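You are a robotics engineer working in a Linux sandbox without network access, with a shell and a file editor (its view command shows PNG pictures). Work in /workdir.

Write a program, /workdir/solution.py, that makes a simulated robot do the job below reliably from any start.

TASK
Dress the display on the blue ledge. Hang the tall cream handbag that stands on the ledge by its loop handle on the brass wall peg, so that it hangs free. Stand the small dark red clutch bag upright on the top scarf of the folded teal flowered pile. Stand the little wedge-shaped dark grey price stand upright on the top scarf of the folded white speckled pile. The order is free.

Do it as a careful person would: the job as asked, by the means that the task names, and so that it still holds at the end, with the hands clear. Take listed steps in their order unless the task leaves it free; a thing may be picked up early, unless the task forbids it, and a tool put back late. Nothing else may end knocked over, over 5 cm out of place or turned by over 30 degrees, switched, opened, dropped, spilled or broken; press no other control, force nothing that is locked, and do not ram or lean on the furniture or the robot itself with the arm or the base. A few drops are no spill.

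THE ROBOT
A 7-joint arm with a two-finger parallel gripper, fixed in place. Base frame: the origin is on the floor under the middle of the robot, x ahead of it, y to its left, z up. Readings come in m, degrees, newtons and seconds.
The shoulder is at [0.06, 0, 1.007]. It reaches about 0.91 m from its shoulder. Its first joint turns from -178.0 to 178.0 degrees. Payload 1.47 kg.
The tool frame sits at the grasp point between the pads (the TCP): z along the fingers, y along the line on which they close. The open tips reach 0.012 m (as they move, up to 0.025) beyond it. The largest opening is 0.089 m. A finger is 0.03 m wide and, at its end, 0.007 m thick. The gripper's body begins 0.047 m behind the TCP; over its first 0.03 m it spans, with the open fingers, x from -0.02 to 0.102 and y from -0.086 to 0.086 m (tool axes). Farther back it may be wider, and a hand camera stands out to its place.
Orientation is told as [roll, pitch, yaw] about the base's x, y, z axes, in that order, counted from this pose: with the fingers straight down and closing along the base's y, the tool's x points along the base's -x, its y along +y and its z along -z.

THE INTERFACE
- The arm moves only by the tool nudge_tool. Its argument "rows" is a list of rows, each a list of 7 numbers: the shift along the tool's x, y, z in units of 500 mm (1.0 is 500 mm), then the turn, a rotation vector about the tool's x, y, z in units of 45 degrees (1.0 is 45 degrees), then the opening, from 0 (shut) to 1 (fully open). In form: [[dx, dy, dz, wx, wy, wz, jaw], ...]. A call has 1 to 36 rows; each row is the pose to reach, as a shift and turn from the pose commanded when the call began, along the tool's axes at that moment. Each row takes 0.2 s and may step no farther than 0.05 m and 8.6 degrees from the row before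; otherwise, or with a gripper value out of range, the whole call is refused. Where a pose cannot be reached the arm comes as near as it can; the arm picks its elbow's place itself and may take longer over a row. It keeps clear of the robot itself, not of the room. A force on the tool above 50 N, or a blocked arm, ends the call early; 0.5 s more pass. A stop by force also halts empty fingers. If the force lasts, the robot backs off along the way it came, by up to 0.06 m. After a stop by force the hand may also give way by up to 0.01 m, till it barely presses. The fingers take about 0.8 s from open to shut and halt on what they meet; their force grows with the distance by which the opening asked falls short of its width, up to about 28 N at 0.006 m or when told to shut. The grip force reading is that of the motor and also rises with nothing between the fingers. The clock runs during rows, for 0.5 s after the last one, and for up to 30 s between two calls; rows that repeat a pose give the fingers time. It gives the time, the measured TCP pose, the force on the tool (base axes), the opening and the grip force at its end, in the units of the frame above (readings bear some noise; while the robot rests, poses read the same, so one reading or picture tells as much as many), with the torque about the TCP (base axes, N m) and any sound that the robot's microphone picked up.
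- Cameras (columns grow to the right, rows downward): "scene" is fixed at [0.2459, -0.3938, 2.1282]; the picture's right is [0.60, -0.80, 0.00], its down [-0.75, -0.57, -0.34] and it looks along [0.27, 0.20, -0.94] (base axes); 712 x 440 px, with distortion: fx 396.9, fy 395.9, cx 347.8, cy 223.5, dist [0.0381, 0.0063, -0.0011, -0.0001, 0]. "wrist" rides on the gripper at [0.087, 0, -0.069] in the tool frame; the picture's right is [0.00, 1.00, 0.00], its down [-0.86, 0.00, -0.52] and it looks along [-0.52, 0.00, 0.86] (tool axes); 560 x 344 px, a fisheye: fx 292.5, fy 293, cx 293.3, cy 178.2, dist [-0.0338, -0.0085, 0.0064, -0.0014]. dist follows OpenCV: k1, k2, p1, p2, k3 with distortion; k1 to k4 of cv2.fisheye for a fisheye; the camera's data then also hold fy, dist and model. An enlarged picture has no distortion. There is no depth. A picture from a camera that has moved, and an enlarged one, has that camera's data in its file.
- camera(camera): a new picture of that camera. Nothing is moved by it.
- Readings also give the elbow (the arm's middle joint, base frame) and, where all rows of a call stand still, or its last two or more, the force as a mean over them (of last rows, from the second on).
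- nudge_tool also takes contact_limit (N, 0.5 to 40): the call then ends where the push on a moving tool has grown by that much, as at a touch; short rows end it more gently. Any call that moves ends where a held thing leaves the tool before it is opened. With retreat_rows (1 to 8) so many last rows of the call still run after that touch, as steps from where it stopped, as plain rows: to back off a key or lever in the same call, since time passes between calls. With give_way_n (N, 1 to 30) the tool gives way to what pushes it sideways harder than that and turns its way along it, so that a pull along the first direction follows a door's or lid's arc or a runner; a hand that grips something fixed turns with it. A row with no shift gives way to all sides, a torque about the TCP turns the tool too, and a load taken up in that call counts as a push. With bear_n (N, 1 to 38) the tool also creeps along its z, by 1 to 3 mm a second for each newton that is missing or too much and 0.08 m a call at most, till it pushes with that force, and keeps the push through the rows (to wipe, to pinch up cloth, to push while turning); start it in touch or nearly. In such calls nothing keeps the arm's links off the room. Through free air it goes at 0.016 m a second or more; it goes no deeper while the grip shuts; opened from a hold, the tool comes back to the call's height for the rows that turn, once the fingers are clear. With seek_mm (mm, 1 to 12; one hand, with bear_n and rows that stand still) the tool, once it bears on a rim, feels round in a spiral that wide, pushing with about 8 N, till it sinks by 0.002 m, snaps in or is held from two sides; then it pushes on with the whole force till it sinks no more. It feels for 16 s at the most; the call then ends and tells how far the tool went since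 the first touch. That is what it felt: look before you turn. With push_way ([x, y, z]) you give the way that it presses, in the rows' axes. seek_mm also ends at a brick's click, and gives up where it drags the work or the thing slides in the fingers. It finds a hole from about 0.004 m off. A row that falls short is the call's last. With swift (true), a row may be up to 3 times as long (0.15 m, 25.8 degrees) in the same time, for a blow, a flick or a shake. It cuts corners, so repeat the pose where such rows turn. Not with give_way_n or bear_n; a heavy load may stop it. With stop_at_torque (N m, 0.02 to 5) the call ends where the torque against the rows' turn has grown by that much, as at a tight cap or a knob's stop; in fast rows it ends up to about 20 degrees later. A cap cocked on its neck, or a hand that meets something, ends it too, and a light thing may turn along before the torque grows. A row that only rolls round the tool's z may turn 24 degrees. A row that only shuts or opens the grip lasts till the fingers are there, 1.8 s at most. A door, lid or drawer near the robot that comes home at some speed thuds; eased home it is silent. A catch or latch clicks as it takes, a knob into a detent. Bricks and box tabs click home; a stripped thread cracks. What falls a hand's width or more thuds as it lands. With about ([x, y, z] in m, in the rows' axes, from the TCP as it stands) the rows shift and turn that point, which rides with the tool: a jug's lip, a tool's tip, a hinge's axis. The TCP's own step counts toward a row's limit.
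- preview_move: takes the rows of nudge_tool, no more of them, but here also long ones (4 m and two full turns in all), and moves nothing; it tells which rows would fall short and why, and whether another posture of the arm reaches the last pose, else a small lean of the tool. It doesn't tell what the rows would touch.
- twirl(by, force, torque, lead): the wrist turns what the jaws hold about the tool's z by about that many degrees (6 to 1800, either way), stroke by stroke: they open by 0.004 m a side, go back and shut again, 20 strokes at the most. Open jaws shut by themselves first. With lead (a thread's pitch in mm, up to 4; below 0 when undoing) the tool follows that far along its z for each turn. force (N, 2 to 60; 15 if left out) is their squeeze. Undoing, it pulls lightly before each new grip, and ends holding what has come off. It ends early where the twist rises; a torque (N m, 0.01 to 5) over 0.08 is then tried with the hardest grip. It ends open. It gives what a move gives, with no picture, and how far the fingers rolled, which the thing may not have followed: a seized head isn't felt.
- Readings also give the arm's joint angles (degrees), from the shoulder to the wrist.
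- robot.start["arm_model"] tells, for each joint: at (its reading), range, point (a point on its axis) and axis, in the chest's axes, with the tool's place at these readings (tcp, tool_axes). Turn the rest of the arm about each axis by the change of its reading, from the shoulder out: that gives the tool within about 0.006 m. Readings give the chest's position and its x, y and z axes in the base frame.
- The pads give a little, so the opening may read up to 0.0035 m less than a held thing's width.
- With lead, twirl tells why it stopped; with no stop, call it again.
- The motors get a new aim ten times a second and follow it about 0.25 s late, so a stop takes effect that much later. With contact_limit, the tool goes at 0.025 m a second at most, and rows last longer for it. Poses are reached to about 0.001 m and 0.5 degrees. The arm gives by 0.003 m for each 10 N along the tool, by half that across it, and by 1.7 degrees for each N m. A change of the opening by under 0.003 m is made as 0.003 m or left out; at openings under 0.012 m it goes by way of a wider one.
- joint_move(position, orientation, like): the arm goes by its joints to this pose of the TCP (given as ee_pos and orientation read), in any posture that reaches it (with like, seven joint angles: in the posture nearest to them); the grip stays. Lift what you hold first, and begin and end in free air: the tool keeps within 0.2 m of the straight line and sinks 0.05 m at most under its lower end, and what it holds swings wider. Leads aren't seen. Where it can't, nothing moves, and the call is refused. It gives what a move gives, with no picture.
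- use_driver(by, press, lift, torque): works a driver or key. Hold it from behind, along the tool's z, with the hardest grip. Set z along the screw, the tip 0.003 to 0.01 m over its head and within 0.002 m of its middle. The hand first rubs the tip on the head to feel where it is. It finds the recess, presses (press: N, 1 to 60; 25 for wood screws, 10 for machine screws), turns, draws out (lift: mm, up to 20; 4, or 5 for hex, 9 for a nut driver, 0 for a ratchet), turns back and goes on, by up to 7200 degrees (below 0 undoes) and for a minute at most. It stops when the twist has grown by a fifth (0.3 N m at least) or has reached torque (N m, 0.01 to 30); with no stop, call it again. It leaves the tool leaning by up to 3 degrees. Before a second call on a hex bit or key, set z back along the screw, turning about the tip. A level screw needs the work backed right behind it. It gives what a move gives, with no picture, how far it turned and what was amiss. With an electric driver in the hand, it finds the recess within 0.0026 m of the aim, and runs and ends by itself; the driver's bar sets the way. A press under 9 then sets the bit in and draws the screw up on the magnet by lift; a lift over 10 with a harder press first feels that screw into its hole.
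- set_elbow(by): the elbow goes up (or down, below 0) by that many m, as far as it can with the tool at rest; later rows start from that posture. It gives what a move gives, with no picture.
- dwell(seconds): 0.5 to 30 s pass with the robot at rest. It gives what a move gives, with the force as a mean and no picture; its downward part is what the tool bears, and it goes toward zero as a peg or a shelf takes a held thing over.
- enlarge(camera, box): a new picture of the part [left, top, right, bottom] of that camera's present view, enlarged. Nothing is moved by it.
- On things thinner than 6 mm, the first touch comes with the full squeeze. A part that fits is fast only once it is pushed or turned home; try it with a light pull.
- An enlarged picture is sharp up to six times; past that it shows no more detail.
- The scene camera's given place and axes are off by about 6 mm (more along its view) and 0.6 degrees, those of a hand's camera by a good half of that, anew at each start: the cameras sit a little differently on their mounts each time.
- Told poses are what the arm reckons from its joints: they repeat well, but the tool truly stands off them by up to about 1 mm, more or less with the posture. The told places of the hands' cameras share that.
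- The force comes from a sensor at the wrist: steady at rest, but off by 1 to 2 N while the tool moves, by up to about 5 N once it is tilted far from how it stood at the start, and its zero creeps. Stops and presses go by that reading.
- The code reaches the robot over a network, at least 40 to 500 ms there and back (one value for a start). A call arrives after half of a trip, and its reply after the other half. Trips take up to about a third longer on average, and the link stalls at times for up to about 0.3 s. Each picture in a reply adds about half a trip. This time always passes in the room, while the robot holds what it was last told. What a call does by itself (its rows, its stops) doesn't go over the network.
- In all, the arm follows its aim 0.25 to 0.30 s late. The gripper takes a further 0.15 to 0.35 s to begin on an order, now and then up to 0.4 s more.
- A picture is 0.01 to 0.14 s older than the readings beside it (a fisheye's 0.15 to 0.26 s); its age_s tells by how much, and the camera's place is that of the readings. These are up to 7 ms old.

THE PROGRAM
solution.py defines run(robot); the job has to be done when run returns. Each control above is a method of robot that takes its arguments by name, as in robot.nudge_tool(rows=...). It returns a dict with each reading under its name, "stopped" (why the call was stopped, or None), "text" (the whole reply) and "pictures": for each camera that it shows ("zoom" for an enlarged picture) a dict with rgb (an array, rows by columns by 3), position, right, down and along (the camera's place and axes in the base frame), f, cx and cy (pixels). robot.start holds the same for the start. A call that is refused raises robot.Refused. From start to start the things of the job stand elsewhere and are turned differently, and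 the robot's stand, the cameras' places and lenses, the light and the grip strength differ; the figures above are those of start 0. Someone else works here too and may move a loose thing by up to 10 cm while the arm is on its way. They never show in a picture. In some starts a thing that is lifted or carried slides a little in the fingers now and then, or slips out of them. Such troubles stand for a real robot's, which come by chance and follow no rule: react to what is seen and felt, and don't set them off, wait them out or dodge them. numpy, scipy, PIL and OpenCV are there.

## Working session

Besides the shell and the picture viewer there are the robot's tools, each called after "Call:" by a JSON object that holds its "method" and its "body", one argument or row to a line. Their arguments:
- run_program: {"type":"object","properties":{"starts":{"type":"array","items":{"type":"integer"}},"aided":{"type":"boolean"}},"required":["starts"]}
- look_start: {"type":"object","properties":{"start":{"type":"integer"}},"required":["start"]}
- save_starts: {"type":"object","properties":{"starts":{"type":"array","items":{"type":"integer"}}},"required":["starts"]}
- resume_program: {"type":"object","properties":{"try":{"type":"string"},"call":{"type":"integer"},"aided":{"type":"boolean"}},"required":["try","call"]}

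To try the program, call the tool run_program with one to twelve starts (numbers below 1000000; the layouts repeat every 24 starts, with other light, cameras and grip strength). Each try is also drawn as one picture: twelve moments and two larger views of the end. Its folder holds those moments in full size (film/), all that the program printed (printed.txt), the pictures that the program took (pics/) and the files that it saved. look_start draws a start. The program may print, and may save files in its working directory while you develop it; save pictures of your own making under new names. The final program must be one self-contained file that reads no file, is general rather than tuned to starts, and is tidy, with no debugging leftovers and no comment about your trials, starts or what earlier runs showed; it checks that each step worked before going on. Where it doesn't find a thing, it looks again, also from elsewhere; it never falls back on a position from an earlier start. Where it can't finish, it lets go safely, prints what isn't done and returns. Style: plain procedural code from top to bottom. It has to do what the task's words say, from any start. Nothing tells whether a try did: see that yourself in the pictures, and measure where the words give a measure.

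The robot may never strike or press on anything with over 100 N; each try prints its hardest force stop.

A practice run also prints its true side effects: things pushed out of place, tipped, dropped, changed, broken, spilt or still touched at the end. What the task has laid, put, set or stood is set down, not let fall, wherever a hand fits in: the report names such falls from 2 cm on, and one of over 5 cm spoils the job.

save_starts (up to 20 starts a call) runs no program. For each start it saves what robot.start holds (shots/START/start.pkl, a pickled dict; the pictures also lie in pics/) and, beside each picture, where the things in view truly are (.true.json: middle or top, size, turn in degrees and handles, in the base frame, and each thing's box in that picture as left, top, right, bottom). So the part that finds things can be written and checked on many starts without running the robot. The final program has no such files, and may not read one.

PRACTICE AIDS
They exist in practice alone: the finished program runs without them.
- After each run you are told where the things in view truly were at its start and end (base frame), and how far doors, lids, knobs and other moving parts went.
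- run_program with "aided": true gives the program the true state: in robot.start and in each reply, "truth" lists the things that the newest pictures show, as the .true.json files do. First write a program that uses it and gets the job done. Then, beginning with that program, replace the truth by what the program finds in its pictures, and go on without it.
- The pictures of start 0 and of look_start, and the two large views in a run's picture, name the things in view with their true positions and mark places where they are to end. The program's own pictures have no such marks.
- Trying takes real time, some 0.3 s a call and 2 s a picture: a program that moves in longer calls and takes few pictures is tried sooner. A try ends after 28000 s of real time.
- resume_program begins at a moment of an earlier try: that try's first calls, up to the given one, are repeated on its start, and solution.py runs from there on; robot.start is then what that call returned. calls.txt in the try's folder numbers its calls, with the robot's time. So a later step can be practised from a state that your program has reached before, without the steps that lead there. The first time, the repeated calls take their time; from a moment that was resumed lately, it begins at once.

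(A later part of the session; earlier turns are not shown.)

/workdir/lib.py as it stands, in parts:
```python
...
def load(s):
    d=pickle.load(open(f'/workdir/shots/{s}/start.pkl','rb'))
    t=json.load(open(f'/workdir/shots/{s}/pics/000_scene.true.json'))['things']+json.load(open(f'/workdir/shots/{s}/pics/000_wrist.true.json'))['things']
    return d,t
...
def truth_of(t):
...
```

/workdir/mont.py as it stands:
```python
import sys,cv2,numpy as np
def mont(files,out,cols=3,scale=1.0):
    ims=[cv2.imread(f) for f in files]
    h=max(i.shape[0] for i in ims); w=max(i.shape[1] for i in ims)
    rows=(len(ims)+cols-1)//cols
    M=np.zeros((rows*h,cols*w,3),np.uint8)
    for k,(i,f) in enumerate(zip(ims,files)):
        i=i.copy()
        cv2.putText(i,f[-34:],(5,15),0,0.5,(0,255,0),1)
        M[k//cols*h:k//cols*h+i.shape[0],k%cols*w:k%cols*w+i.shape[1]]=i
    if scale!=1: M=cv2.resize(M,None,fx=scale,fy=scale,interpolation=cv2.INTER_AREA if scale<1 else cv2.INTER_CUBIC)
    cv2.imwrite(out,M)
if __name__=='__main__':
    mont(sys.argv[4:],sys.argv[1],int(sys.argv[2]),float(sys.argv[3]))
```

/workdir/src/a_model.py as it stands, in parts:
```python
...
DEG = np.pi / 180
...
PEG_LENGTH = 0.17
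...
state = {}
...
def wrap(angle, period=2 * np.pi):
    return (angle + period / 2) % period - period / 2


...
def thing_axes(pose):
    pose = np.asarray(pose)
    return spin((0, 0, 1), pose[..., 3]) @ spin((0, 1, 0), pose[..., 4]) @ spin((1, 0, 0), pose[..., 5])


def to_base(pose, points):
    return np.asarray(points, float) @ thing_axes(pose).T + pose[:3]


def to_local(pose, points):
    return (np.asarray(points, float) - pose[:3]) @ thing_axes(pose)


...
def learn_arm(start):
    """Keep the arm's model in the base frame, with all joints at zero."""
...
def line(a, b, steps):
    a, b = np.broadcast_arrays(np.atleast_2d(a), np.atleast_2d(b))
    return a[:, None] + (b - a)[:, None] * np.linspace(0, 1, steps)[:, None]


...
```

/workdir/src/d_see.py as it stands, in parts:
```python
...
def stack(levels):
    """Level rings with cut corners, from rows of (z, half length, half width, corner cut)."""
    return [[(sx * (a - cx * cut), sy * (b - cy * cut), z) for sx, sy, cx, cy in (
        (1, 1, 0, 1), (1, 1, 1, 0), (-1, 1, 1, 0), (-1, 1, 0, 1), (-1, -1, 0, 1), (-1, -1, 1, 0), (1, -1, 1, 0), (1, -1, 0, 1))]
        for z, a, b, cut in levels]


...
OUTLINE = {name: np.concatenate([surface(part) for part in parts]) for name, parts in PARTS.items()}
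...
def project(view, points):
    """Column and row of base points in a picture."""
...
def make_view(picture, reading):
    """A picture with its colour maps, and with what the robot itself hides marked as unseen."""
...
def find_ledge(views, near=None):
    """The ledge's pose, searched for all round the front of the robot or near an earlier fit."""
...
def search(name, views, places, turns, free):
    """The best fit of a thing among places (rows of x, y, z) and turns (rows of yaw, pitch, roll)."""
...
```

Call:
{"method": "run_program", "body": {
  "starts": [0,2],
  "aided": true
}}

```text
start 0: the program ran to its end; ended at 29 s after 12 calls; force stops 0; side effects: none; picture: runs/009_start0/film.png
truly, at the start (base frame, m): handbag middle [0.5, 0.183, 1.048], turned -91.0 degrees; brass scarf peg top [0.76, 0.05, 1.28], turned 0.0 degrees; price stand middle [0.706, -0.168, 0.886], turned 66.0 degrees; folded scarf middle [0.53, -0.605, 0.885], turned -2.0 degrees; clutch bag middle [0.603, -0.046, 0.92], turned -10.0 degrees; folded scarf middle [0.511, -0.46, 0.905], turned 4.0 degrees
truly, at the end (base frame, m): handbag middle [0.5, 0.183, 1.048], turned -91.0 degrees; brass scarf peg top [0.76, 0.05, 1.28], turned 0.0 degrees; price stand middle [0.706, -0.168, 0.886], turned 66.0 degrees; folded scarf middle [0.53, -0.605, 0.885], turned -2.0 degrees; clutch bag middle [0.603, -0.046, 0.92], turned -10.0 degrees; folded scarf middle [0.511, -0.46, 0.905], turned 4.0 degrees
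['stopped', 'text', 'taken', 'truth', 'pictures'] taken [23.6, -30.2, -54.4, 98.2, -23.4, 57.5, -1.6]
['stopped', 'text', 'taken', 'truth', 'pictures'] taken [23.6, -47.2, -28.7, 117.6, -23.0, 56.7, 2.2]
['stopped', 'text', 'taken', 'truth', 'pictures'] taken [43.7, -88.9, -47.3, 133.1, -18.3, 41.5, -33.4]
['stopped', 'text', 'taken', 'truth', 'pictures'] taken [15.7, -80.4, -5.0, 151.6, -21.3, 29.6, 15.3]
['stopped', 'text', 'taken', 'truth', 'pictures'] taken [29.1, -57.9, -14.8, 116.8, -13.2, 71.6, -1.5]

start 2: the program ran to its end; ended at 25 s after 12 calls; force stops 0; side effects: none; picture: runs/009_start2/film.png
truly, at the start (base frame, m): handbag middle [0.3, 0.44, 1.048], turned 15.0 degrees; brass scarf peg top [0.502, 0.573, 1.28], turned 45.0 degrees; price stand middle [0.609, 0.426, 0.886], turned 72.0 degrees; folded scarf middle [0.803, -0.053, 0.885], turned 43.0 degrees; clutch bag middle [0.435, 0.291, 0.92], turned 43.0 degrees; folded scarf middle [0.687, 0.036, 0.905], turned 49.0 degrees
truly, at the end (base frame, m): handbag middle [0.3, 0.44, 1.048], turned 15.0 degrees; brass scarf peg top [0.502, 0.573, 1.28], turned 45.0 degrees; price stand middle [0.609, 0.426, 0.886], turned 72.0 degrees; folded scarf middle [0.803, -0.053, 0.885], turned 43.0 degrees; clutch bag middle [0.435, 0.291, 0.92], turned 43.0 degrees; folded scarf middle [0.687, 0.036, 0.905], turned 49.0 degrees
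['stopped', 'text', 'taken', 'truth', 'pictures'] taken [10.2, -18.2, -9.8, 103.5, 8.8, 54.2, -17.6]
['stopped', 'text', 'taken', 'truth', 'pictures'] taken [23.9, -38.2, 0.7, 118.9, 14.8, 53.0, -19.7]
['stopped', 'text', 'taken', 'truth', 'pictures'] taken [61.9, -61.3, -38.5, 136.8, 41.0, 40.6, -73.4]
['stopped', 'text', 'taken', 'truth', 'pictures'] taken [25.6, -80.0, 17.6, 148.3, 45.2, 33.3, -25.3]
['stopped', 'text', 'taken', 'truth', 'pictures'] taken [26.3, -51.6, 4.5, 116.4, 26.6, 72.5, -28.1]
```

```bash
cd /workdir && ls runs/009_start0 runs/009_start0/pics && python3 mont.py v/a.png 3 0.8 runs/009_start0/pics/0{03,05,07,09,11}_wrist.png runs/009_start0/pics/000_scene.png 2>&1 | tail -2; ls runs/009_start0/pics
```

```text
runs/009_start0:
calls.txt
film
film.png
pics
printed.txt
solution.py
survey.pkl

runs/009_start0/pics:
000_scene.json
000_scene.png
000_wrist.json
000_wrist.png
006_wrist.json
006_wrist.png
009_wrist.json
009_wrist.png
011_wrist.json
011_wrist.png
014_wrist.json
014_wrist.png
016_wrist.json
016_wrist.png
          ^^^^^^^
AttributeError: 'NoneType' object has no attribute 'shape'
000_scene.json
000_scene.png
000_wrist.json
000_wrist.png
006_wrist.json
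006_wrist.png
009_wrist.json
009_wrist.png
011_wrist.json
011_wrist.png
014_wrist.json
014_wrist.png
016_wrist.json
016_wrist.png
```

```bash
cd /workdir && python3 mont.py v/a.png 3 0.8 runs/009_start0/pics/0*_wrist.png
```

```text
(no output)
```

View /workdir/v/a.png

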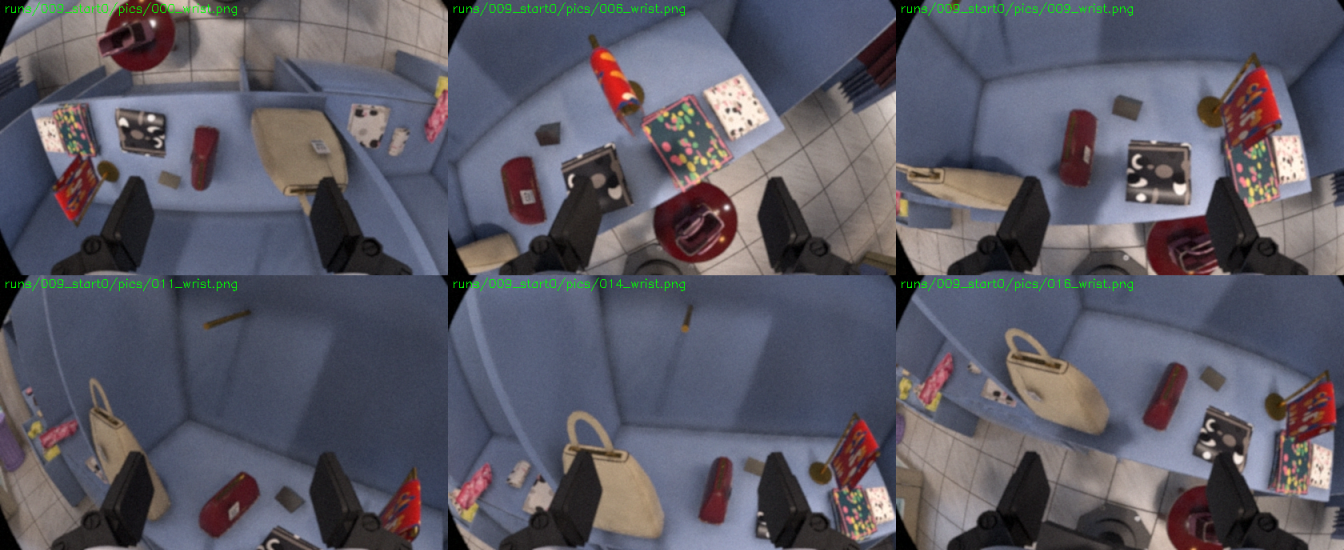

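Call:
{"method": "run_program", "body": {
  "starts": [25,27,28,29,30,31,32,33,34,35,36,37],
  "aided": true
}}

```text
start 25: the program ran to its end; ended at 30 s after 12 calls; force stops 0; side effects: none; picture: runs/010_start25/film.png
truly, at the start (base frame, m): handbag middle [0.572, 0.165, 1.048], turned 8.0 degrees; brass scarf peg top [0.76, 0.1, 1.28], turned 0.0 degrees; price stand middle [0.698, -0.15, 0.886], turned 120.0 degrees; folded scarf middle [0.53, -0.555, 0.885], turned -2.0 degrees; clutch bag middle [0.501, 0.039, 0.92], turned 1.0 degrees; folded scarf middle [0.511, -0.41, 0.905], turned 4.0 degrees
truly, at the end (base frame, m): handbag middle [0.572, 0.165, 1.048], turned 8.0 degrees; brass scarf peg top [0.76, 0.1, 1.28], turned 0.0 degrees; price stand middle [0.698, -0.15, 0.886], turned 120.0 degrees; folded scarf middle [0.53, -0.555, 0.885], turned -2.0 degrees; clutch bag middle [0.501, 0.039, 0.92], turned 1.0 degrees; folded scarf middle [0.511, -0.41, 0.905], turned 4.0 degrees
['stopped', 'text', 'taken', 'truth', 'pictures'] taken [-2.3, -25.0, -34.3, 104.6, -9.1, 54.4, -6.8]
['stopped', 'text', 'taken', 'truth', 'pictures'] taken [5.1, -42.3, -15.0, 120.4, -7.9, 52.4, -3.1]
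['stopped', 'text', 'taken', 'truth', 'pictures'] taken [34.3, -79.5, -43.8, 139.5, 0.8, 33.7, -43.8]
['stopped', 'text', 'taken', 'truth', 'pictures'] taken [0.9, -78.1, 9.0, 151.5, 7.9, 26.3, 1.5]
['stopped', 'text', 'taken', 'truth', 'pictures'] taken [8.7, -53.7, -4.3, 118.3, 4.2, 67.9, -10.0]

start 27: the program ran to its end; ended at 28 s after 12 calls; force stops 0; side effects: none; picture: runs/010_start27/film.png
truly, at the start (base frame, m): handbag middle [0.495, 0.131, 1.048], turned 60.0 degrees; brass scarf peg top [0.76, 0.05, 1.28], turned 0.0 degrees; price stand middle [0.773, -0.208, 0.886], turned -112.0 degrees; folded scarf middle [0.53, -0.605, 0.885], turned -2.0 degrees; clutch bag middle [0.603, -0.096, 0.92], turned -8.0 degrees; folded scarf middle [0.511, -0.46, 0.905], turned 4.0 degrees
truly, at the end (base frame, m): handbag middle [0.495, 0.131, 1.048], turned 60.0 degrees; brass scarf peg top [0.76, 0.05, 1.28], turned 0.0 degrees; price stand middle [0.773, -0.208, 0.886], turned -112.0 degrees; folded scarf middle [0.53, -0.605, 0.885], turned -2.0 degrees; clutch bag middle [0.603, -0.096, 0.92], turned -8.0 degrees; folded scarf middle [0.511, -0.46, 0.905], turned 4.0 degrees
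['stopped', 'text', 'taken', 'truth', 'pictures'] taken [-3.4, -19.6, -39.5, 99.7, -2.1, 54.3, -15.8]
['stopped', 'text', 'taken', 'truth', 'pictures'] taken [0.8, -40.8, -18.0, 118.2, -2.5, 53.9, -12.4]
['stopped', 'text', 'taken', 'truth', 'pictures'] taken [30.1, -76.3, -46.8, 134.3, 9.6, 40.0, -53.5]
['stopped', 'text', 'taken', 'truth', 'pictures'] taken [0.7, -81.6, 2.2, 152.6, 9.0, 28.7, -6.7]
['stopped', 'text', 'taken', 'truth', 'pictures'] taken [10.9, -55.4, -10.2, 117.5, 1.7, 70.5, -13.1]

start 28: the program ran to its end; ended at 25 s after 12 calls; force stops 0; side effects: none; picture: runs/010_start28/film.png
truly, at the start (base frame, m): handbag middle [0.574, 0.088, 1.048], turned -179.0 degrees; brass scarf peg top [0.76, 0.1, 1.28], turned 0.0 degrees; price stand middle [0.721, -0.113, 0.886], turned -120.0 degrees; folded scarf middle [0.53, -0.555, 0.885], turned -2.0 degrees; clutch bag middle [0.54, -0.04, 0.92], turned 0.0 degrees; folded scarf middle [0.511, -0.41, 0.905], turned 4.0 degrees
truly, at the end (base frame, m): handbag middle [0.574, 0.088, 1.048], turned -179.0 degrees; brass scarf peg top [0.76, 0.1, 1.28], turned 0.0 degrees; price stand middle [0.721, -0.113, 0.886], turned -120.0 degrees; folded scarf middle [0.53, -0.555, 0.885], turned -2.0 degrees; clutch bag middle [0.54, -0.04, 0.92], turned 0.0 degrees; folded scarf middle [0.511, -0.41, 0.905], turned 4.0 degrees
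['stopped', 'text', 'taken', 'truth', 'pictures'] taken [-10.0, -24.8, -26.3, 106.5, -6.4, 54.3, -6.7]
['stopped', 'text', 'taken', 'truth', 'pictures'] taken [-0.9, -41.1, -8.9, 120.6, -2.4, 51.9, -4.8]
['stopped', 'text', 'taken', 'truth', 'pictures'] taken [31.9, -76.7, -41.3, 142.0, 8.6, 30.7, -48.4]
['stopped', 'text', 'taken', 'truth', 'pictures'] taken [1.0, -76.3, 12.1, 150.5, 7.4, 25.5, 5.1]
['stopped', 'text', 'taken', 'truth', 'pictures'] taken [9.5, -52.8, -2.2, 118.1, 4.4, 67.0, -7.8]

start 29: the program ran to its end; ended at 27 s after 12 calls; force stops 0; side effects: none; picture: runs/010_start29/film.png
truly, at the start (base frame, m): handbag middle [0.55, 0.178, 1.048], turned 96.0 degrees; brass scarf peg top [0.76, 0.05, 1.28], turned 0.0 degrees; price stand middle [0.688, -0.128, 0.886], turned 55.0 degrees; folded scarf middle [0.53, -0.605, 0.885], turned -2.0 degrees; clutch bag middle [0.575, -0.034, 0.92], turned -99.0 degrees; folded scarf middle [0.511, -0.46, 0.905], turned 4.0 degrees
truly, at the end (base frame, m): handbag middle [0.55, 0.178, 1.048], turned 96.0 degrees; brass scarf peg top [0.76, 0.05, 1.28], turned 0.0 degrees; price stand middle [0.688, -0.128, 0.886], turned 55.0 degrees; folded scarf middle [0.53, -0.605, 0.885], turned -2.0 degrees; clutch bag middle [0.575, -0.034, 0.92], turned -99.0 degrees; folded scarf middle [0.511, -0.46, 0.905], turned 4.0 degrees
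['stopped', 'text', 'taken', 'truth', 'pictures'] taken [13.4, -24.5, -50.0, 98.7, -13.9, 55.5, -7.7]
['stopped', 'text', 'taken', 'truth', 'pictures'] taken [15.0, -43.9, -25.2, 117.5, -14.7, 55.0, -3.8]
['stopped', 'text', 'taken', 'truth', 'pictures'] taken [39.1, -84.7, -48.0, 133.9, -9.0, 39.4, -40.3]
['stopped', 'text', 'taken', 'truth', 'pictures'] taken [6.2, -80.4, -0.8, 152.2, -1.5, 28.1, 0.6]
['stopped', 'text', 'taken', 'truth', 'pictures'] taken [14.3, -55.4, -11.4, 117.3, -1.2, 69.9, -11.1]

start 30: the program ran to its end; ended at 30 s after 12 calls; force stops 0; side effects: none; picture: runs/010_start30/film.png
truly, at the start (base frame, m): handbag middle [0.502, 0.143, 1.048], turned 38.0 degrees; price stand middle [0.724, -0.17, 0.886], turned 63.0 degrees; folded scarf middle [0.53, -0.605, 0.885], turned -2.0 degrees; clutch bag middle [0.505, -0.072, 0.92], turned -170.0 degrees; folded scarf middle [0.511, -0.46, 0.905], turned 4.0 degrees
truly, at the end (base frame, m): handbag middle [0.502, 0.143, 1.048], turned 38.0 degrees; brass scarf peg top [0.76, 0.05, 1.28], turned 0.0 degrees; price stand middle [0.724, -0.17, 0.886], turned 63.0 degrees; folded scarf middle [0.53, -0.605, 0.885], turned -2.0 degrees; clutch bag middle [0.505, -0.072, 0.92], turned -170.0 degrees; folded scarf middle [0.511, -0.46, 0.905], turned 4.0 degrees
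['stopped', 'text', 'taken', 'truth', 'pictures'] taken [-12.4, -14.0, -34.2, 97.0, 5.7, 54.8, -20.2]
['stopped', 'text', 'taken', 'truth', 'pictures'] taken [-6.0, -37.3, -14.8, 117.2, 3.8, 52.5, -17.6]
['stopped', 'text', 'taken', 'truth', 'pictures'] taken [28.1, -70.0, -47.9, 131.7, 19.6, 41.3, -62.5]
['stopped', 'text', 'taken', 'truth', 'pictures'] taken [-4.0, -78.7, 3.3, 151.7, 18.6, 27.8, -14.3]
['stopped', 'text', 'taken', 'truth', 'pictures'] taken [3.9, -52.5, -9.3, 116.6, 7.7, 69.8, -19.4]

start 31: the program ran to its end; ended at 25 s after 12 calls; force stops 0; side effects: none; picture: runs/010_start31/film.png
truly, at the start (base frame, m): handbag middle [0.508, 0.148, 1.048], turned -40.0 degrees; brass scarf peg top [0.76, 0.1, 1.28], turned 0.0 degrees; price stand middle [0.775, -0.1, 0.886], turned -119.0 degrees; folded scarf middle [0.53, -0.555, 0.885], turned -2.0 degrees; clutch bag middle [0.54, -0.04, 0.92], turned 0.0 degrees; folded scarf middle [0.511, -0.41, 0.905], turned 4.0 degrees
truly, at the end (base frame, m): handbag middle [0.508, 0.148, 1.048], turned -40.0 degrees; brass scarf peg top [0.76, 0.1, 1.28], turned 0.0 degrees; price stand middle [0.775, -0.1, 0.886], turned -119.0 degrees; folded scarf middle [0.53, -0.555, 0.885], turned -2.0 degrees; clutch bag middle [0.54, -0.04, 0.92], turned 0.0 degrees; folded scarf middle [0.511, -0.41, 0.905], turned 4.0 degrees
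['stopped', 'text', 'taken', 'truth', 'pictures'] taken [23.8, -39.3, -44.6, 105.2, -34.2, 62.2, 10.3]
['stopped', 'text', 'taken', 'truth', 'pictures'] taken [29.1, -50.2, -23.8, 120.2, -29.5, 59.5, 13.4]
['stopped', 'text', 'taken', 'truth', 'pictures'] taken [47.0, -93.7, -43.6, 140.5, -30.3, 38.1, -19.5]
['stopped', 'text', 'taken', 'truth', 'pictures'] taken [22.0, -77.5, 1.5, 150.0, -32.7, 32.5, 32.8]
['stopped', 'text', 'taken', 'truth', 'pictures'] taken [37.7, -57.6, -10.5, 117.8, -19.1, 72.0, 10.9]

start 32: the program ran to its end; ended at 30 s after 12 calls; force stops 0; side effects: none; picture: runs/010_start32/film.png
truly, at the start (base frame, m): handbag middle [0.468, 0.17, 1.048], turned 9.0 degrees; price stand middle [0.614, -0.201, 0.886], turned 64.0 degrees; folded scarf middle [0.48, -0.605, 0.885], turned -2.0 degrees; clutch bag middle [0.489, -0.081, 0.92], turned 4.0 degrees; folded scarf middle [0.461, -0.46, 0.905], turned 4.0 degrees; tote bag middle [0.58, -0.35, 1.664], turned -49.0 degrees
truly, at the end (base frame, m): handbag middle [0.468, 0.17, 1.048], turned 9.0 degrees; brass scarf peg top [0.71, 0.05, 1.28], turned 0.0 degrees; price stand middle [0.614, -0.201, 0.886], turned 64.0 degrees; folded scarf middle [0.48, -0.605, 0.885], turned -2.0 degrees; clutch bag middle [0.489, -0.081, 0.92], turned 4.0 degrees; folded scarf middle [0.461, -0.46, 0.905], turned 4.0 degrees
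['stopped', 'text', 'taken', 'truth', 'pictures'] taken [7.0, -33.0, -45.4, 103.6, -17.0, 58.3, -9.1]
['stopped', 'text', 'taken', 'truth', 'pictures'] taken [8.9, -52.7, -21.5, 122.2, -13.4, 59.7, -6.2]
['stopped', 'text', 'taken', 'truth', 'pictures'] taken [32.0, -90.8, -44.5, 135.8, -6.9, 47.4, -39.2]
['stopped', 'text', 'taken', 'truth', 'pictures'] taken [6.2, -91.6, 0.6, 151.9, -1.7, 39.7, 2.0]
['stopped', 'text', 'taken', 'truth', 'pictures'] taken [14.9, -63.7, -9.7, 118.6, -2.4, 76.8, -9.2]

start 33: the program ran to its end; ended at 28 s after 12 calls; force stops 0; side effects: none; picture: runs/010_start33/film.png
truly, at the start (base frame, m): handbag middle [0.605, 0.176, 1.048], turned -94.0 degrees; brass scarf peg top [0.76, 0.05, 1.28], turned 0.0 degrees; price stand middle [0.771, -0.15, 0.886], turned 21.0 degrees; folded scarf middle [0.53, -0.605, 0.885], turned -2.0 degrees; clutch bag middle [0.54, -0.09, 0.92], turned 0.0 degrees; folded scarf middle [0.511, -0.46, 0.905], turned 4.0 degrees
truly, at the end (base frame, m): handbag middle [0.605, 0.176, 1.048], turned -94.0 degrees; brass scarf peg top [0.76, 0.05, 1.28], turned 0.0 degrees; price stand middle [0.771, -0.15, 0.886], turned 21.0 degrees; folded scarf middle [0.53, -0.605, 0.885], turned -2.0 degrees; clutch bag middle [0.54, -0.09, 0.92], turned 0.0 degrees; folded scarf middle [0.511, -0.46, 0.905], turned 4.0 degrees
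['stopped', 'text', 'taken', 'truth', 'pictures'] taken [-5.4, -20.2, -38.0, 100.4, -2.4, 54.8, -15.1]
['stopped', 'text', 'taken', 'truth', 'pictures'] taken [-0.6, -41.4, -16.9, 119.0, -2.1, 53.8, -12.3]
['stopped', 'text', 'taken', 'truth', 'pictures'] taken [29.2, -76.6, -46.4, 134.9, 10.1, 40.0, -53.8]
['stopped', 'text', 'taken', 'truth', 'pictures'] taken [-0.6, -81.9, 3.1, 152.4, 10.7, 29.5, -7.5]
['stopped', 'text', 'taken', 'truth', 'pictures'] taken [7.4, -55.3, -8.9, 117.6, 4.4, 70.8, -15.1]

start 34: the program ran to its end; ended at 29 s after 12 calls; force stops 0; side effects: none; picture: runs/010_start34/film.png
truly, at the start (base frame, m): handbag middle [0.498, 0.139, 1.048], turned -44.0 degrees; brass scarf peg top [0.76, 0.1, 1.28], turned 0.0 degrees; price stand middle [0.747, -0.153, 0.886], turned 118.0 degrees; folded scarf middle [0.53, -0.555, 0.885], turned -2.0 degrees; clutch bag middle [0.54, -0.04, 0.92], turned 0.0 degrees; folded scarf middle [0.511, -0.41, 0.905], turned 4.0 degrees
truly, at the end (base frame, m): handbag middle [0.498, 0.139, 1.048], turned -44.0 degrees; brass scarf peg top [0.76, 0.1, 1.28], turned 0.0 degrees; price stand middle [0.747, -0.153, 0.886], turned 118.0 degrees; folded scarf middle [0.53, -0.555, 0.885], turned -2.0 degrees; clutch bag middle [0.54, -0.04, 0.92], turned 0.0 degrees; folded scarf middle [0.511, -0.41, 0.905], turned 4.0 degrees
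['stopped', 'text', 'taken', 'truth', 'pictures'] taken [-8.9, -22.9, -27.8, 104.9, -5.3, 53.6, -7.3]
['stopped', 'text', 'taken', 'truth', 'pictures'] taken [-0.5, -39.3, -10.0, 119.4, -2.7, 51.8, -5.4]
['stopped', 'text', 'taken', 'truth', 'pictures'] taken [32.7, -75.2, -42.5, 140.7, 9.1, 30.5, -49.5]
['stopped', 'text', 'taken', 'truth', 'pictures'] taken [1.2, -75.2, 10.7, 150.9, 7.2, 23.8, 3.5]
['stopped', 'text', 'taken', 'truth', 'pictures'] taken [8.9, -51.6, -3.1, 117.6, 4.8, 66.5, -9.0]

start 35: the program ran to its end; ended at 32 s after 12 calls; force stops 0; side effects: none; picture: runs/010_start35/film.png
truly, at the start (base frame, m): handbag middle [0.575, 0.105, 1.048], turned 66.0 degrees; brass scarf peg top [0.76, 0.0, 1.28], turned 0.0 degrees; price stand middle [0.686, -0.223, 0.886], turned 20.0 degrees; folded scarf middle [0.53, -0.655, 0.885], turned -2.0 degrees; clutch bag middle [0.54, -0.14, 0.92], turned 0.0 degrees; folded scarf middle [0.511, -0.51, 0.905], turned 4.0 degrees
truly, at the end (base frame, m): handbag middle [0.575, 0.105, 1.048], turned 66.0 degrees; brass scarf peg top [0.76, 0.0, 1.28], turned 0.0 degrees; price stand middle [0.686, -0.223, 0.886], turned 20.0 degrees; folded scarf middle [0.53, -0.655, 0.885], turned -2.0 degrees; clutch bag middle [0.54, -0.14, 0.92], turned 0.0 degrees; folded scarf middle [0.511, -0.51, 0.905], turned 4.0 degrees
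['stopped', 'text', 'taken', 'truth', 'pictures'] taken [12.8, -12.3, -59.7, 90.7, 3.5, 55.6, -21.3]
['stopped', 'text', 'taken', 'truth', 'pictures'] taken [9.8, -38.7, -28.0, 114.6, -7.1, 53.2, -13.8]
['stopped', 'text', 'taken', 'truth', 'pictures'] taken [36.5, -76.8, -52.0, 126.3, 3.8, 43.9, -53.4]
['stopped', 'text', 'taken', 'truth', 'pictures'] taken [1.9, -78.6, -5.2, 151.6, 7.0, 27.6, -12.1]
['stopped', 'text', 'taken', 'truth', 'pictures'] taken [10.1, -52.8, -15.7, 115.0, 2.6, 70.7, -19.6]

start 36: the program ran to its end; ended at 28 s after 12 calls; force stops 0; side effects: none; picture: runs/010_start36/film.png
truly, at the start (base frame, m): handbag middle [0.552, 0.215, 1.048], turned -111.0 degrees; brass scarf peg top [0.76, 0.1, 1.28], turned 0.0 degrees; price stand middle [0.692, -0.183, 0.886], turned -57.0 degrees; folded scarf middle [0.53, -0.555, 0.885], turned -2.0 degrees; clutch bag middle [0.559, -0.015, 0.92], turned -158.0 degrees; folded scarf middle [0.511, -0.41, 0.905], turned 4.0 degrees
truly, at the end (base frame, m): handbag middle [0.552, 0.215, 1.048], turned -111.0 degrees; brass scarf peg top [0.76, 0.1, 1.28], turned 0.0 degrees; price stand middle [0.692, -0.183, 0.886], turned -57.0 degrees; folded scarf middle [0.53, -0.555, 0.885], turned -2.0 degrees; clutch bag middle [0.559, -0.015, 0.92], turned -158.0 degrees; folded scarf middle [0.511, -0.41, 0.905], turned 4.0 degrees
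['stopped', 'text', 'taken', 'truth', 'pictures'] taken [21.4, -38.2, -43.7, 106.0, -32.8, 60.5, 10.0]
['stopped', 'text', 'taken', 'truth', 'pictures'] taken [26.8, -48.4, -23.0, 119.7, -27.4, 58.6, 12.9]
['stopped', 'text', 'taken', 'truth', 'pictures'] taken [45.8, -92.0, -43.8, 140.7, -28.2, 36.6, -20.8]
['stopped', 'text', 'taken', 'truth', 'pictures'] taken [20.4, -76.7, 2.0, 149.8, -30.5, 31.6, 31.5]
['stopped', 'text', 'taken', 'truth', 'pictures'] taken [35.6, -56.9, -10.0, 118.0, -18.0, 70.7, 10.0]

start 37: the program ran to its end; ended at 29 s after 12 calls; force stops 0; side effects: none; picture: runs/010_start37/film.png
truly, at the start (base frame, m): handbag middle [0.526, 0.114, 1.048], turned -111.0 degrees; brass scarf peg top [0.76, 0.05, 1.28], turned 0.0 degrees; price stand middle [0.728, -0.161, 0.886], turned 6.0 degrees; folded scarf middle [0.53, -0.605, 0.885], turned -2.0 degrees; clutch bag middle [0.54, -0.09, 0.92], turned 0.0 degrees; folded scarf middle [0.511, -0.46, 0.905], turned 4.0 degrees
truly, at the end (base frame, m): handbag middle [0.526, 0.114, 1.048], turned -111.0 degrees; brass scarf peg top [0.76, 0.05, 1.28], turned 0.0 degrees; price stand middle [0.728, -0.161, 0.886], turned 6.0 degrees; folded scarf middle [0.53, -0.605, 0.885], turned -2.0 degrees; clutch bag middle [0.54, -0.09, 0.92], turned 0.0 degrees; folded scarf middle [0.511, -0.46, 0.905], turned 4.0 degrees
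['stopped', 'text', 'taken', 'truth', 'pictures'] taken [-9.6, -17.3, -34.9, 99.2, 1.9, 54.6, -17.7]
['stopped', 'text', 'taken', 'truth', 'pictures'] taken [-3.4, -39.6, -15.2, 118.7, 1.5, 52.6, -15.0]
['stopped', 'text', 'taken', 'truth', 'pictures'] taken [27.9, -72.6, -46.2, 134.0, 15.9, 40.0, -58.2]
['stopped', 'text', 'taken', 'truth', 'pictures'] taken [-2.3, -80.4, 3.9, 152.0, 15.4, 28.7, -11.1]
['stopped', 'text', 'taken', 'truth', 'pictures'] taken [5.3, -53.7, -8.6, 117.1, 7.2, 70.4, -17.5]
```

```bash
cd /workdir && cat > tvis.py <<'E'
import sys,time,pickle,glob
import lib
exec(open('src/a_model.py').read()+open('src/d_see.py').read())
np.set_printoptions(precision=1,suppress=True,linewidth=170)
def setup(s):
    R=pickle.load(open(glob.glob(f'runs/0*_start{s}/survey.pkl')[-1],'rb')); d=R[0]
    t=[]
    for r in R: t+=r['truth']['things'] if isinstance(r['truth'],dict) else r['truth']
    T={k:np.r_[v,0,0] for k,v in lib.truth_of(t).items()}; state.clear(); learn_arm(d); state['now']=d
    state['dice']=np.random.default_rng(0); state['camera shift']=np.zeros(3)
    L=T['ledge']; T['peg']=np.r_[to_base(L,[0.258,0,0.408]),L[3:]]; T['rack']=np.r_[to_base(L,[0.26,-0.44,0]),L[3:]]
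    T['dark scarf']=np.r_[to_base(L,[0.115,-0.275,0]),L[3:]]
    return R,T
def draw(im,view,name,pose,col=(0,255,0),k=1):
    mid,vec,a,b=OUTLINE[name].transpose(1,0,2); eye=to_local(pose,view['position'])
    m=(((eye-mid)*a).sum(1)>0)!=(((eye-mid)*b).sum(1)>0)
    for p,q in zip(mid[m]-vec[m]/2,mid[m]+vec[m]/2):
        u=(np.transpose(project(view,to_base(pose,[p,q])))+0.5)*k-0.5
        if np.abs(u).max()<5000: cv2.line(im,tuple(np.int32(u[0]*16)),tuple(np.int32(u[1]*16)),col,1,cv2.LINE_AA,4)
def err(p,t,L,per=np.pi): return np.r_[(p[:3]-t[:3])@thing_axes(L)*1000,wrap(p[3]-t[3],per)/DEG]
def fmt(e): return '%3.0f%4.0f%4.0f%4.0f'%tuple(e)
def grid(L,xs,ys,zs): return to_base(L,np.stack(np.meshgrid(xs,ys,zs),-1).reshape(-1,3))
ALL=[0,2,25,27,28,29,30,31,32,33,34,35,36,37]
if __name__=='__main__':
  for s in map(int,sys.argv[1:]):
    R,T=setup(s); t0=time.time()
    V=[make_view(r['pictures']['wrist'],r) for r in R]
    L,sc=find_ledge(V,T['ledge']+[0.008,0.015,0,0.02,0,0]); out=['L %s %.2f'%(fmt(err(L,T['ledge'],T['ledge'])),sc)]
    places=grid(L,np.arange(0.01,0.42,0.012),np.arange(-0.73,0.22,0.012),[0])
    for n in ('handbag','clutch','stand','teal','white','dark scarf','rack','peg'):
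        turns=np.outer(np.arange(12)*15*DEG,[1,0,0]); pl=places; free=(1,1,0,12,0,0)
        if n in('rack','peg'): turns=L[None,3:]; free=(1,1,0,0,0,0)
        if n=='peg': pl=grid(L,[0.425-PEG_LENGTH],np.arange(-0.24,0.22,0.006),np.arange(0.3,0.55,0.006)); free=(1,1,1,0,0,0)
        p,sc=search(n,V,pl,turns,free); out.append('%s %s %.2f'%(n[:2],fmt(err(p,T[n],L,np.pi/2 if n=='dark scarf' else np.pi)),sc))
    print('%2d'%s,'|'.join(out),'%.0fs'%(time.time()-t0),flush=True)
E
export OMP_NUM_THREADS=1; (python3 tvis.py 0 2 25 27 28 29 30 > v/p1.txt 2>&1 &  python3 tvis.py 31 32 33 34 35 36 37 > v/p2.txt 2>&1; wait); cat v/p1.txt v/p2.txt
```

```text
Traceback (most recent call last):
  File "/workdir/tvis.py", line 26, in <module>
    R,T=setup(s); t0=time.time()
        ~~~~~^^^
  File "/workdir/tvis.py", line 9, in setup
    T={k:np.r_[v,0,0] for k,v in lib.truth_of(t).items()}; state.clear(); learn_arm(d); state['now']=d
                                 ~~~~~~~~~~~~^^^
  File "/workdir/lib.py", line 55, in truth_of
    n=th['name']; sz=th['size']
                     ~~^^^^^^^^
KeyError: 'size'
Traceback (most recent call last):
  File "/workdir/tvis.py", line 26, in <module>
    R,T=setup(s); t0=time.time()
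        ~~~~~^^^
  File "/workdir/tvis.py", line 9, in setup
    T={k:np.r_[v,0,0] for k,v in lib.truth_of(t).items()}; state.clear(); learn_arm(d); state['now']=d
                                 ~~~~~~~~~~~~^^^
  File "/workdir/lib.py", line 55, in truth_of
    n=th['name']; sz=th['size']
                     ~~^^^^^^^^
KeyError: 'size'
```

```bash
cd /workdir && python3 - <<'E'
import pickle
R=pickle.load(open('runs/009_start0/survey.pkl','rb'))
for r in R[2:5]:
    t=r['truth']; t=t['things'] if isinstance(t,dict) else t
    print([a for a in t if 'size' not in a or 'peg' in a['name']])
E
sed -i "s/n=th\['name'\]; sz=th\['size'\]/n=th['name']; sz=th.get('size')/" lib.py
export OMP_NUM_THREADS=1; (python3 tvis.py 0 2 25 27 28 29 30 > v/p1.txt 2>&1 &  python3 tvis.py 31 32 33 34 35 36 37 > v/p2.txt 2>&1; wait); cat v/p1.txt v/p2.txt
```

```text
[{'name': 'brass scarf peg', 'top': [0.76, 0.05, 1.28], 'size': [0.14, 0.014], 'yaw': 0.0}, {'name': 'silk scarf', 'centre': [0.598, -0.389, 1.039], 'corners': [[0.651, -0.37, 0.958], [0.549, -0.372, 1.077], [0.545, -0.408, 0.956], [0.648, -0.406, 1.104]], 'top_z': 1.131, 'own_corners': [[0.545, -0.408, 0.956], [0.645, -0.406, 0.954], [0.651, -0.37, 0.958], [0.551, -0.372, 0.957]], 'lies_open': 0.14}, {'name': 'silk scarf', 'centre': [0.54, -0.238, 0.873], 'corners': [[0.474, -0.145, 0.871], [0.449, -0.292, 0.87], [0.6, -0.315, 0.87], [0.621, -0.168, 0.87]], 'top_z': 0.894, 'own_corners': [[0.597, -0.316, 0.87], [0.6, -0.315, 0.87], [0.596, -0.31, 0.871], [0.593, -0.31, 0.871]], 'lies_open': 0.3}]
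[{'name': 'brass scarf peg', 'top': [0.76, 0.05, 1.28], 'size': [0.14, 0.014], 'yaw': 0.0}, {'name': 'silk scarf', 'centre': [0.598, -0.389, 1.039], 'corners': [[0.651, -0.37, 0.958], [0.549, -0.372, 1.077], [0.545, -0.408, 0.956], [0.648, -0.406, 1.104]], 'top_z': 1.131, 'own_corners': [[0.545, -0.408, 0.956], [0.645, -0.406, 0.954], [0.651, -0.37, 0.958], [0.551, -0.372, 0.957]], 'lies_open': 0.14}, {'name': 'silk scarf', 'centre': [0.54, -0.238, 0.873], 'corners': [[0.474, -0.145, 0.871], [0.449, -0.292, 0.87], [0.6, -0.315, 0.87], [0.621, -0.168, 0.87]], 'top_z': 0.894, 'own_corners': [[0.597, -0.316, 0.87], [0.6, -0.315, 0.87], [0.596, -0.31, 0.871], [0.593, -0.31, 0.871]], 'lies_open': 0.3}]
[{'name': 'brass scarf peg', 'top': [0.76, 0.05, 1.28], 'size': [0.14, 0.014], 'yaw': 0.0}]
 0 L  -1   3   0   0 0.64|ha   4   5   0   0 0.38|cl   3   7   0   1 0.36|st   3   5   0   1 0.44|te   7   4   0  -2 0.07|wh   3  -2   0   1 0.39|da   0  -1   0  -9 0.20|ra  -7  10   0   0 0.18|pe   1   4   2   0 0.21 7s
 2 L  20   4   0   0 0.50|ha  -1   4   0  -1 0.40|cl  -1   6   0  -0 0.48|st  -1   6   0   1 0.67|te   4   6   0  -2 0.07|wh   0   9   0  -1 0.36|da  -3   1   0  -9 0.23|ra  -4   4   0   0 0.23|pe  -4   6   0   0 0.36 7s
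25 L   5 -13   0  -0 0.59|ha   4   8   0  -6 0.29|cl   2   2   0  -1 0.44|st   6  -2   0  -1 0.39|te   4  -2   0  -2 0.07|wh   3  -9   0  -3 0.39|da  -2  -6   0  -8 0.34|ra   5 -13   0  -0 0.24|pe  -0   2   8  -0 0.34 7s
27 L  -9  -5   0   1 0.67|ha  -9  -1   0  -0 0.25|cl  -6   1   0  -0 0.38|st  -2   5   0   2 0.51|te   2   3   0  -3 0.07|wh  -2  -1   0   0 0.39|da -10  -2   0  -7 0.31|ra -12   7   0   1 0.27|pe  -6   4  -0   1 0.37 7s
28 L  -5  -7   0  -0 0.63|ha  -4   3   0   0 0.33|cl  -4   3   0  -0 0.31|st  -2   3   0   1 0.49|te   4 -18   0  -4 0.06|wh  -2   3   0  -1 0.31|da  -8   0   0  -8 0.24|ra  -4  -5   0  -0 0.29|pe  -4   5   1  -0 0.26 7s
29 L   0   1   0   0 0.56|ha   3   3   0   1 0.41|cl   6   5   0  -0 0.40|st   8   5   0   2 0.47|te  11  -0   0  -1 0.06|wh   9  -6   0   1 0.33|da   1  -0   0  -6 0.20|ra  -3  12   0   0 0.27|pe  -3   5   5   0 0.31 7s
30 L  -8  -1   0  -0 0.64|ha  -3  -3   0  -0 0.33|cl  -3   2   0  -1 0.34|st  -5   1   0   1 0.58|te   1   3   0  -2 0.06|wh  -3  -9   0   1 0.33|da -10  -4   0 -10 0.24|ra  -6  -1   0  -0 0.28|pe   1   3  -4  -0 0.33 7s
31 L   1   3   0  -0 0.60|ha   4   5   0  -1 0.36|cl   3   6   0   0 0.38|st   2   7   0   1 0.49|te   7   5   0  -3 0.06|wh   4  -2   0   1 0.38|da  -1  -0   0 -11 0.19|ra  -7  11   0  -0 0.21|pe  -1   3   2  -0 0.22 7s
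32 L   4  -2   0  -1 0.63|ha   3   3   0  -2 0.44|cl   5   1   0   0 0.47|st   6   1   0  -1 0.55|te   8   0   0  -3 0.08|wh   5   1   0  -1 0.37|da  -1  -3   0  -7 0.27|ra   1  -1   0  -1 0.25|pe  -6   0   6  -1 0.31 7s
33 L   1  -4   0  -0 0.58|ha   9   8   0   2 0.36|cl   5   2   0   0 0.48|st   7   2   0  -0 0.61|te   9  -2   0  -2 0.08|wh   6  -4   0  -2 0.36|da   2  -5   0 -10 0.23|ra  -5   6   0  -0 0.23|pe  -1   2   8  -0 0.25 7s
34 L   5  -5   0   1 0.59|ha   6   2   0  -3 0.29|cl   7   0   0   1 0.47|st   9   1   0  -1 0.41|te  12  -1   0  -3 0.07|wh   9  -2   0  -1 0.37|da   2  -4   0  -7 0.26|ra  -1   5   0   1 0.25|pe   1   2   7   1 0.37 7s
35 L  -5 -11   0   0 0.60|ha  -1  -4   0   0 0.37|cl   0  -4   0  -0 0.43|st  -1  -4   0  -1 0.61|te   4  -2   0  -1 0.06|wh   0  -3   0  -1 0.36|da  -8  -8   0  -9 0.23|ra  -6  -1   0   0 0.23|pe  -2  -0   0   0 0.29 7s
36 L   1  -3   0  -0 0.60|ha   4   2   0   1 0.37|cl   3   4   0  -0 0.44|st   2   2   0  -0 0.50|te   6   4   0  -3 0.07|wh   2   5   0  -1 0.40|da   0  -3   0 -10 0.23|ra  -8   9   0  -0 0.26|pe   0   5   2  -0 0.27 7s
37 L  -6  -8   0   0 0.63|ha  -5  -2   0   1 0.31|cl  -3   1   0   1 0.41|st  -1  -0   0  -0 0.72|te   2  -1   0  -3 0.09|wh  -0  -5   0  -1 0.42|da  -8  -5   0  -8 0.35|ra -10   3   0   0 0.26|pe  -4   1   3   0 0.39 7s
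```

```bash
cd /workdir && cat > t1.py <<'E'
from tvis import *
rows=[]
for s in (0,28,35):
    R,T=setup(s); v=make_view(R[1]['pictures']['wrist'],R[1]); m=v['maps']
    g=lambda a: cv2.cvtColor(np.uint8(255*np.clip(a,0,1)),cv2.COLOR_GRAY2BGR)
    c=np.s_[30:270,60:440]
    rows.append(np.hstack([v['rgb'][:,:,::-1][c],g(m['teal'][...,0])[c],g(m['teal'][...,1])[c]]))
cv2.imwrite('v/a.png',np.vstack(rows))
E
python3 t1.py
```

```text
(no output)
```

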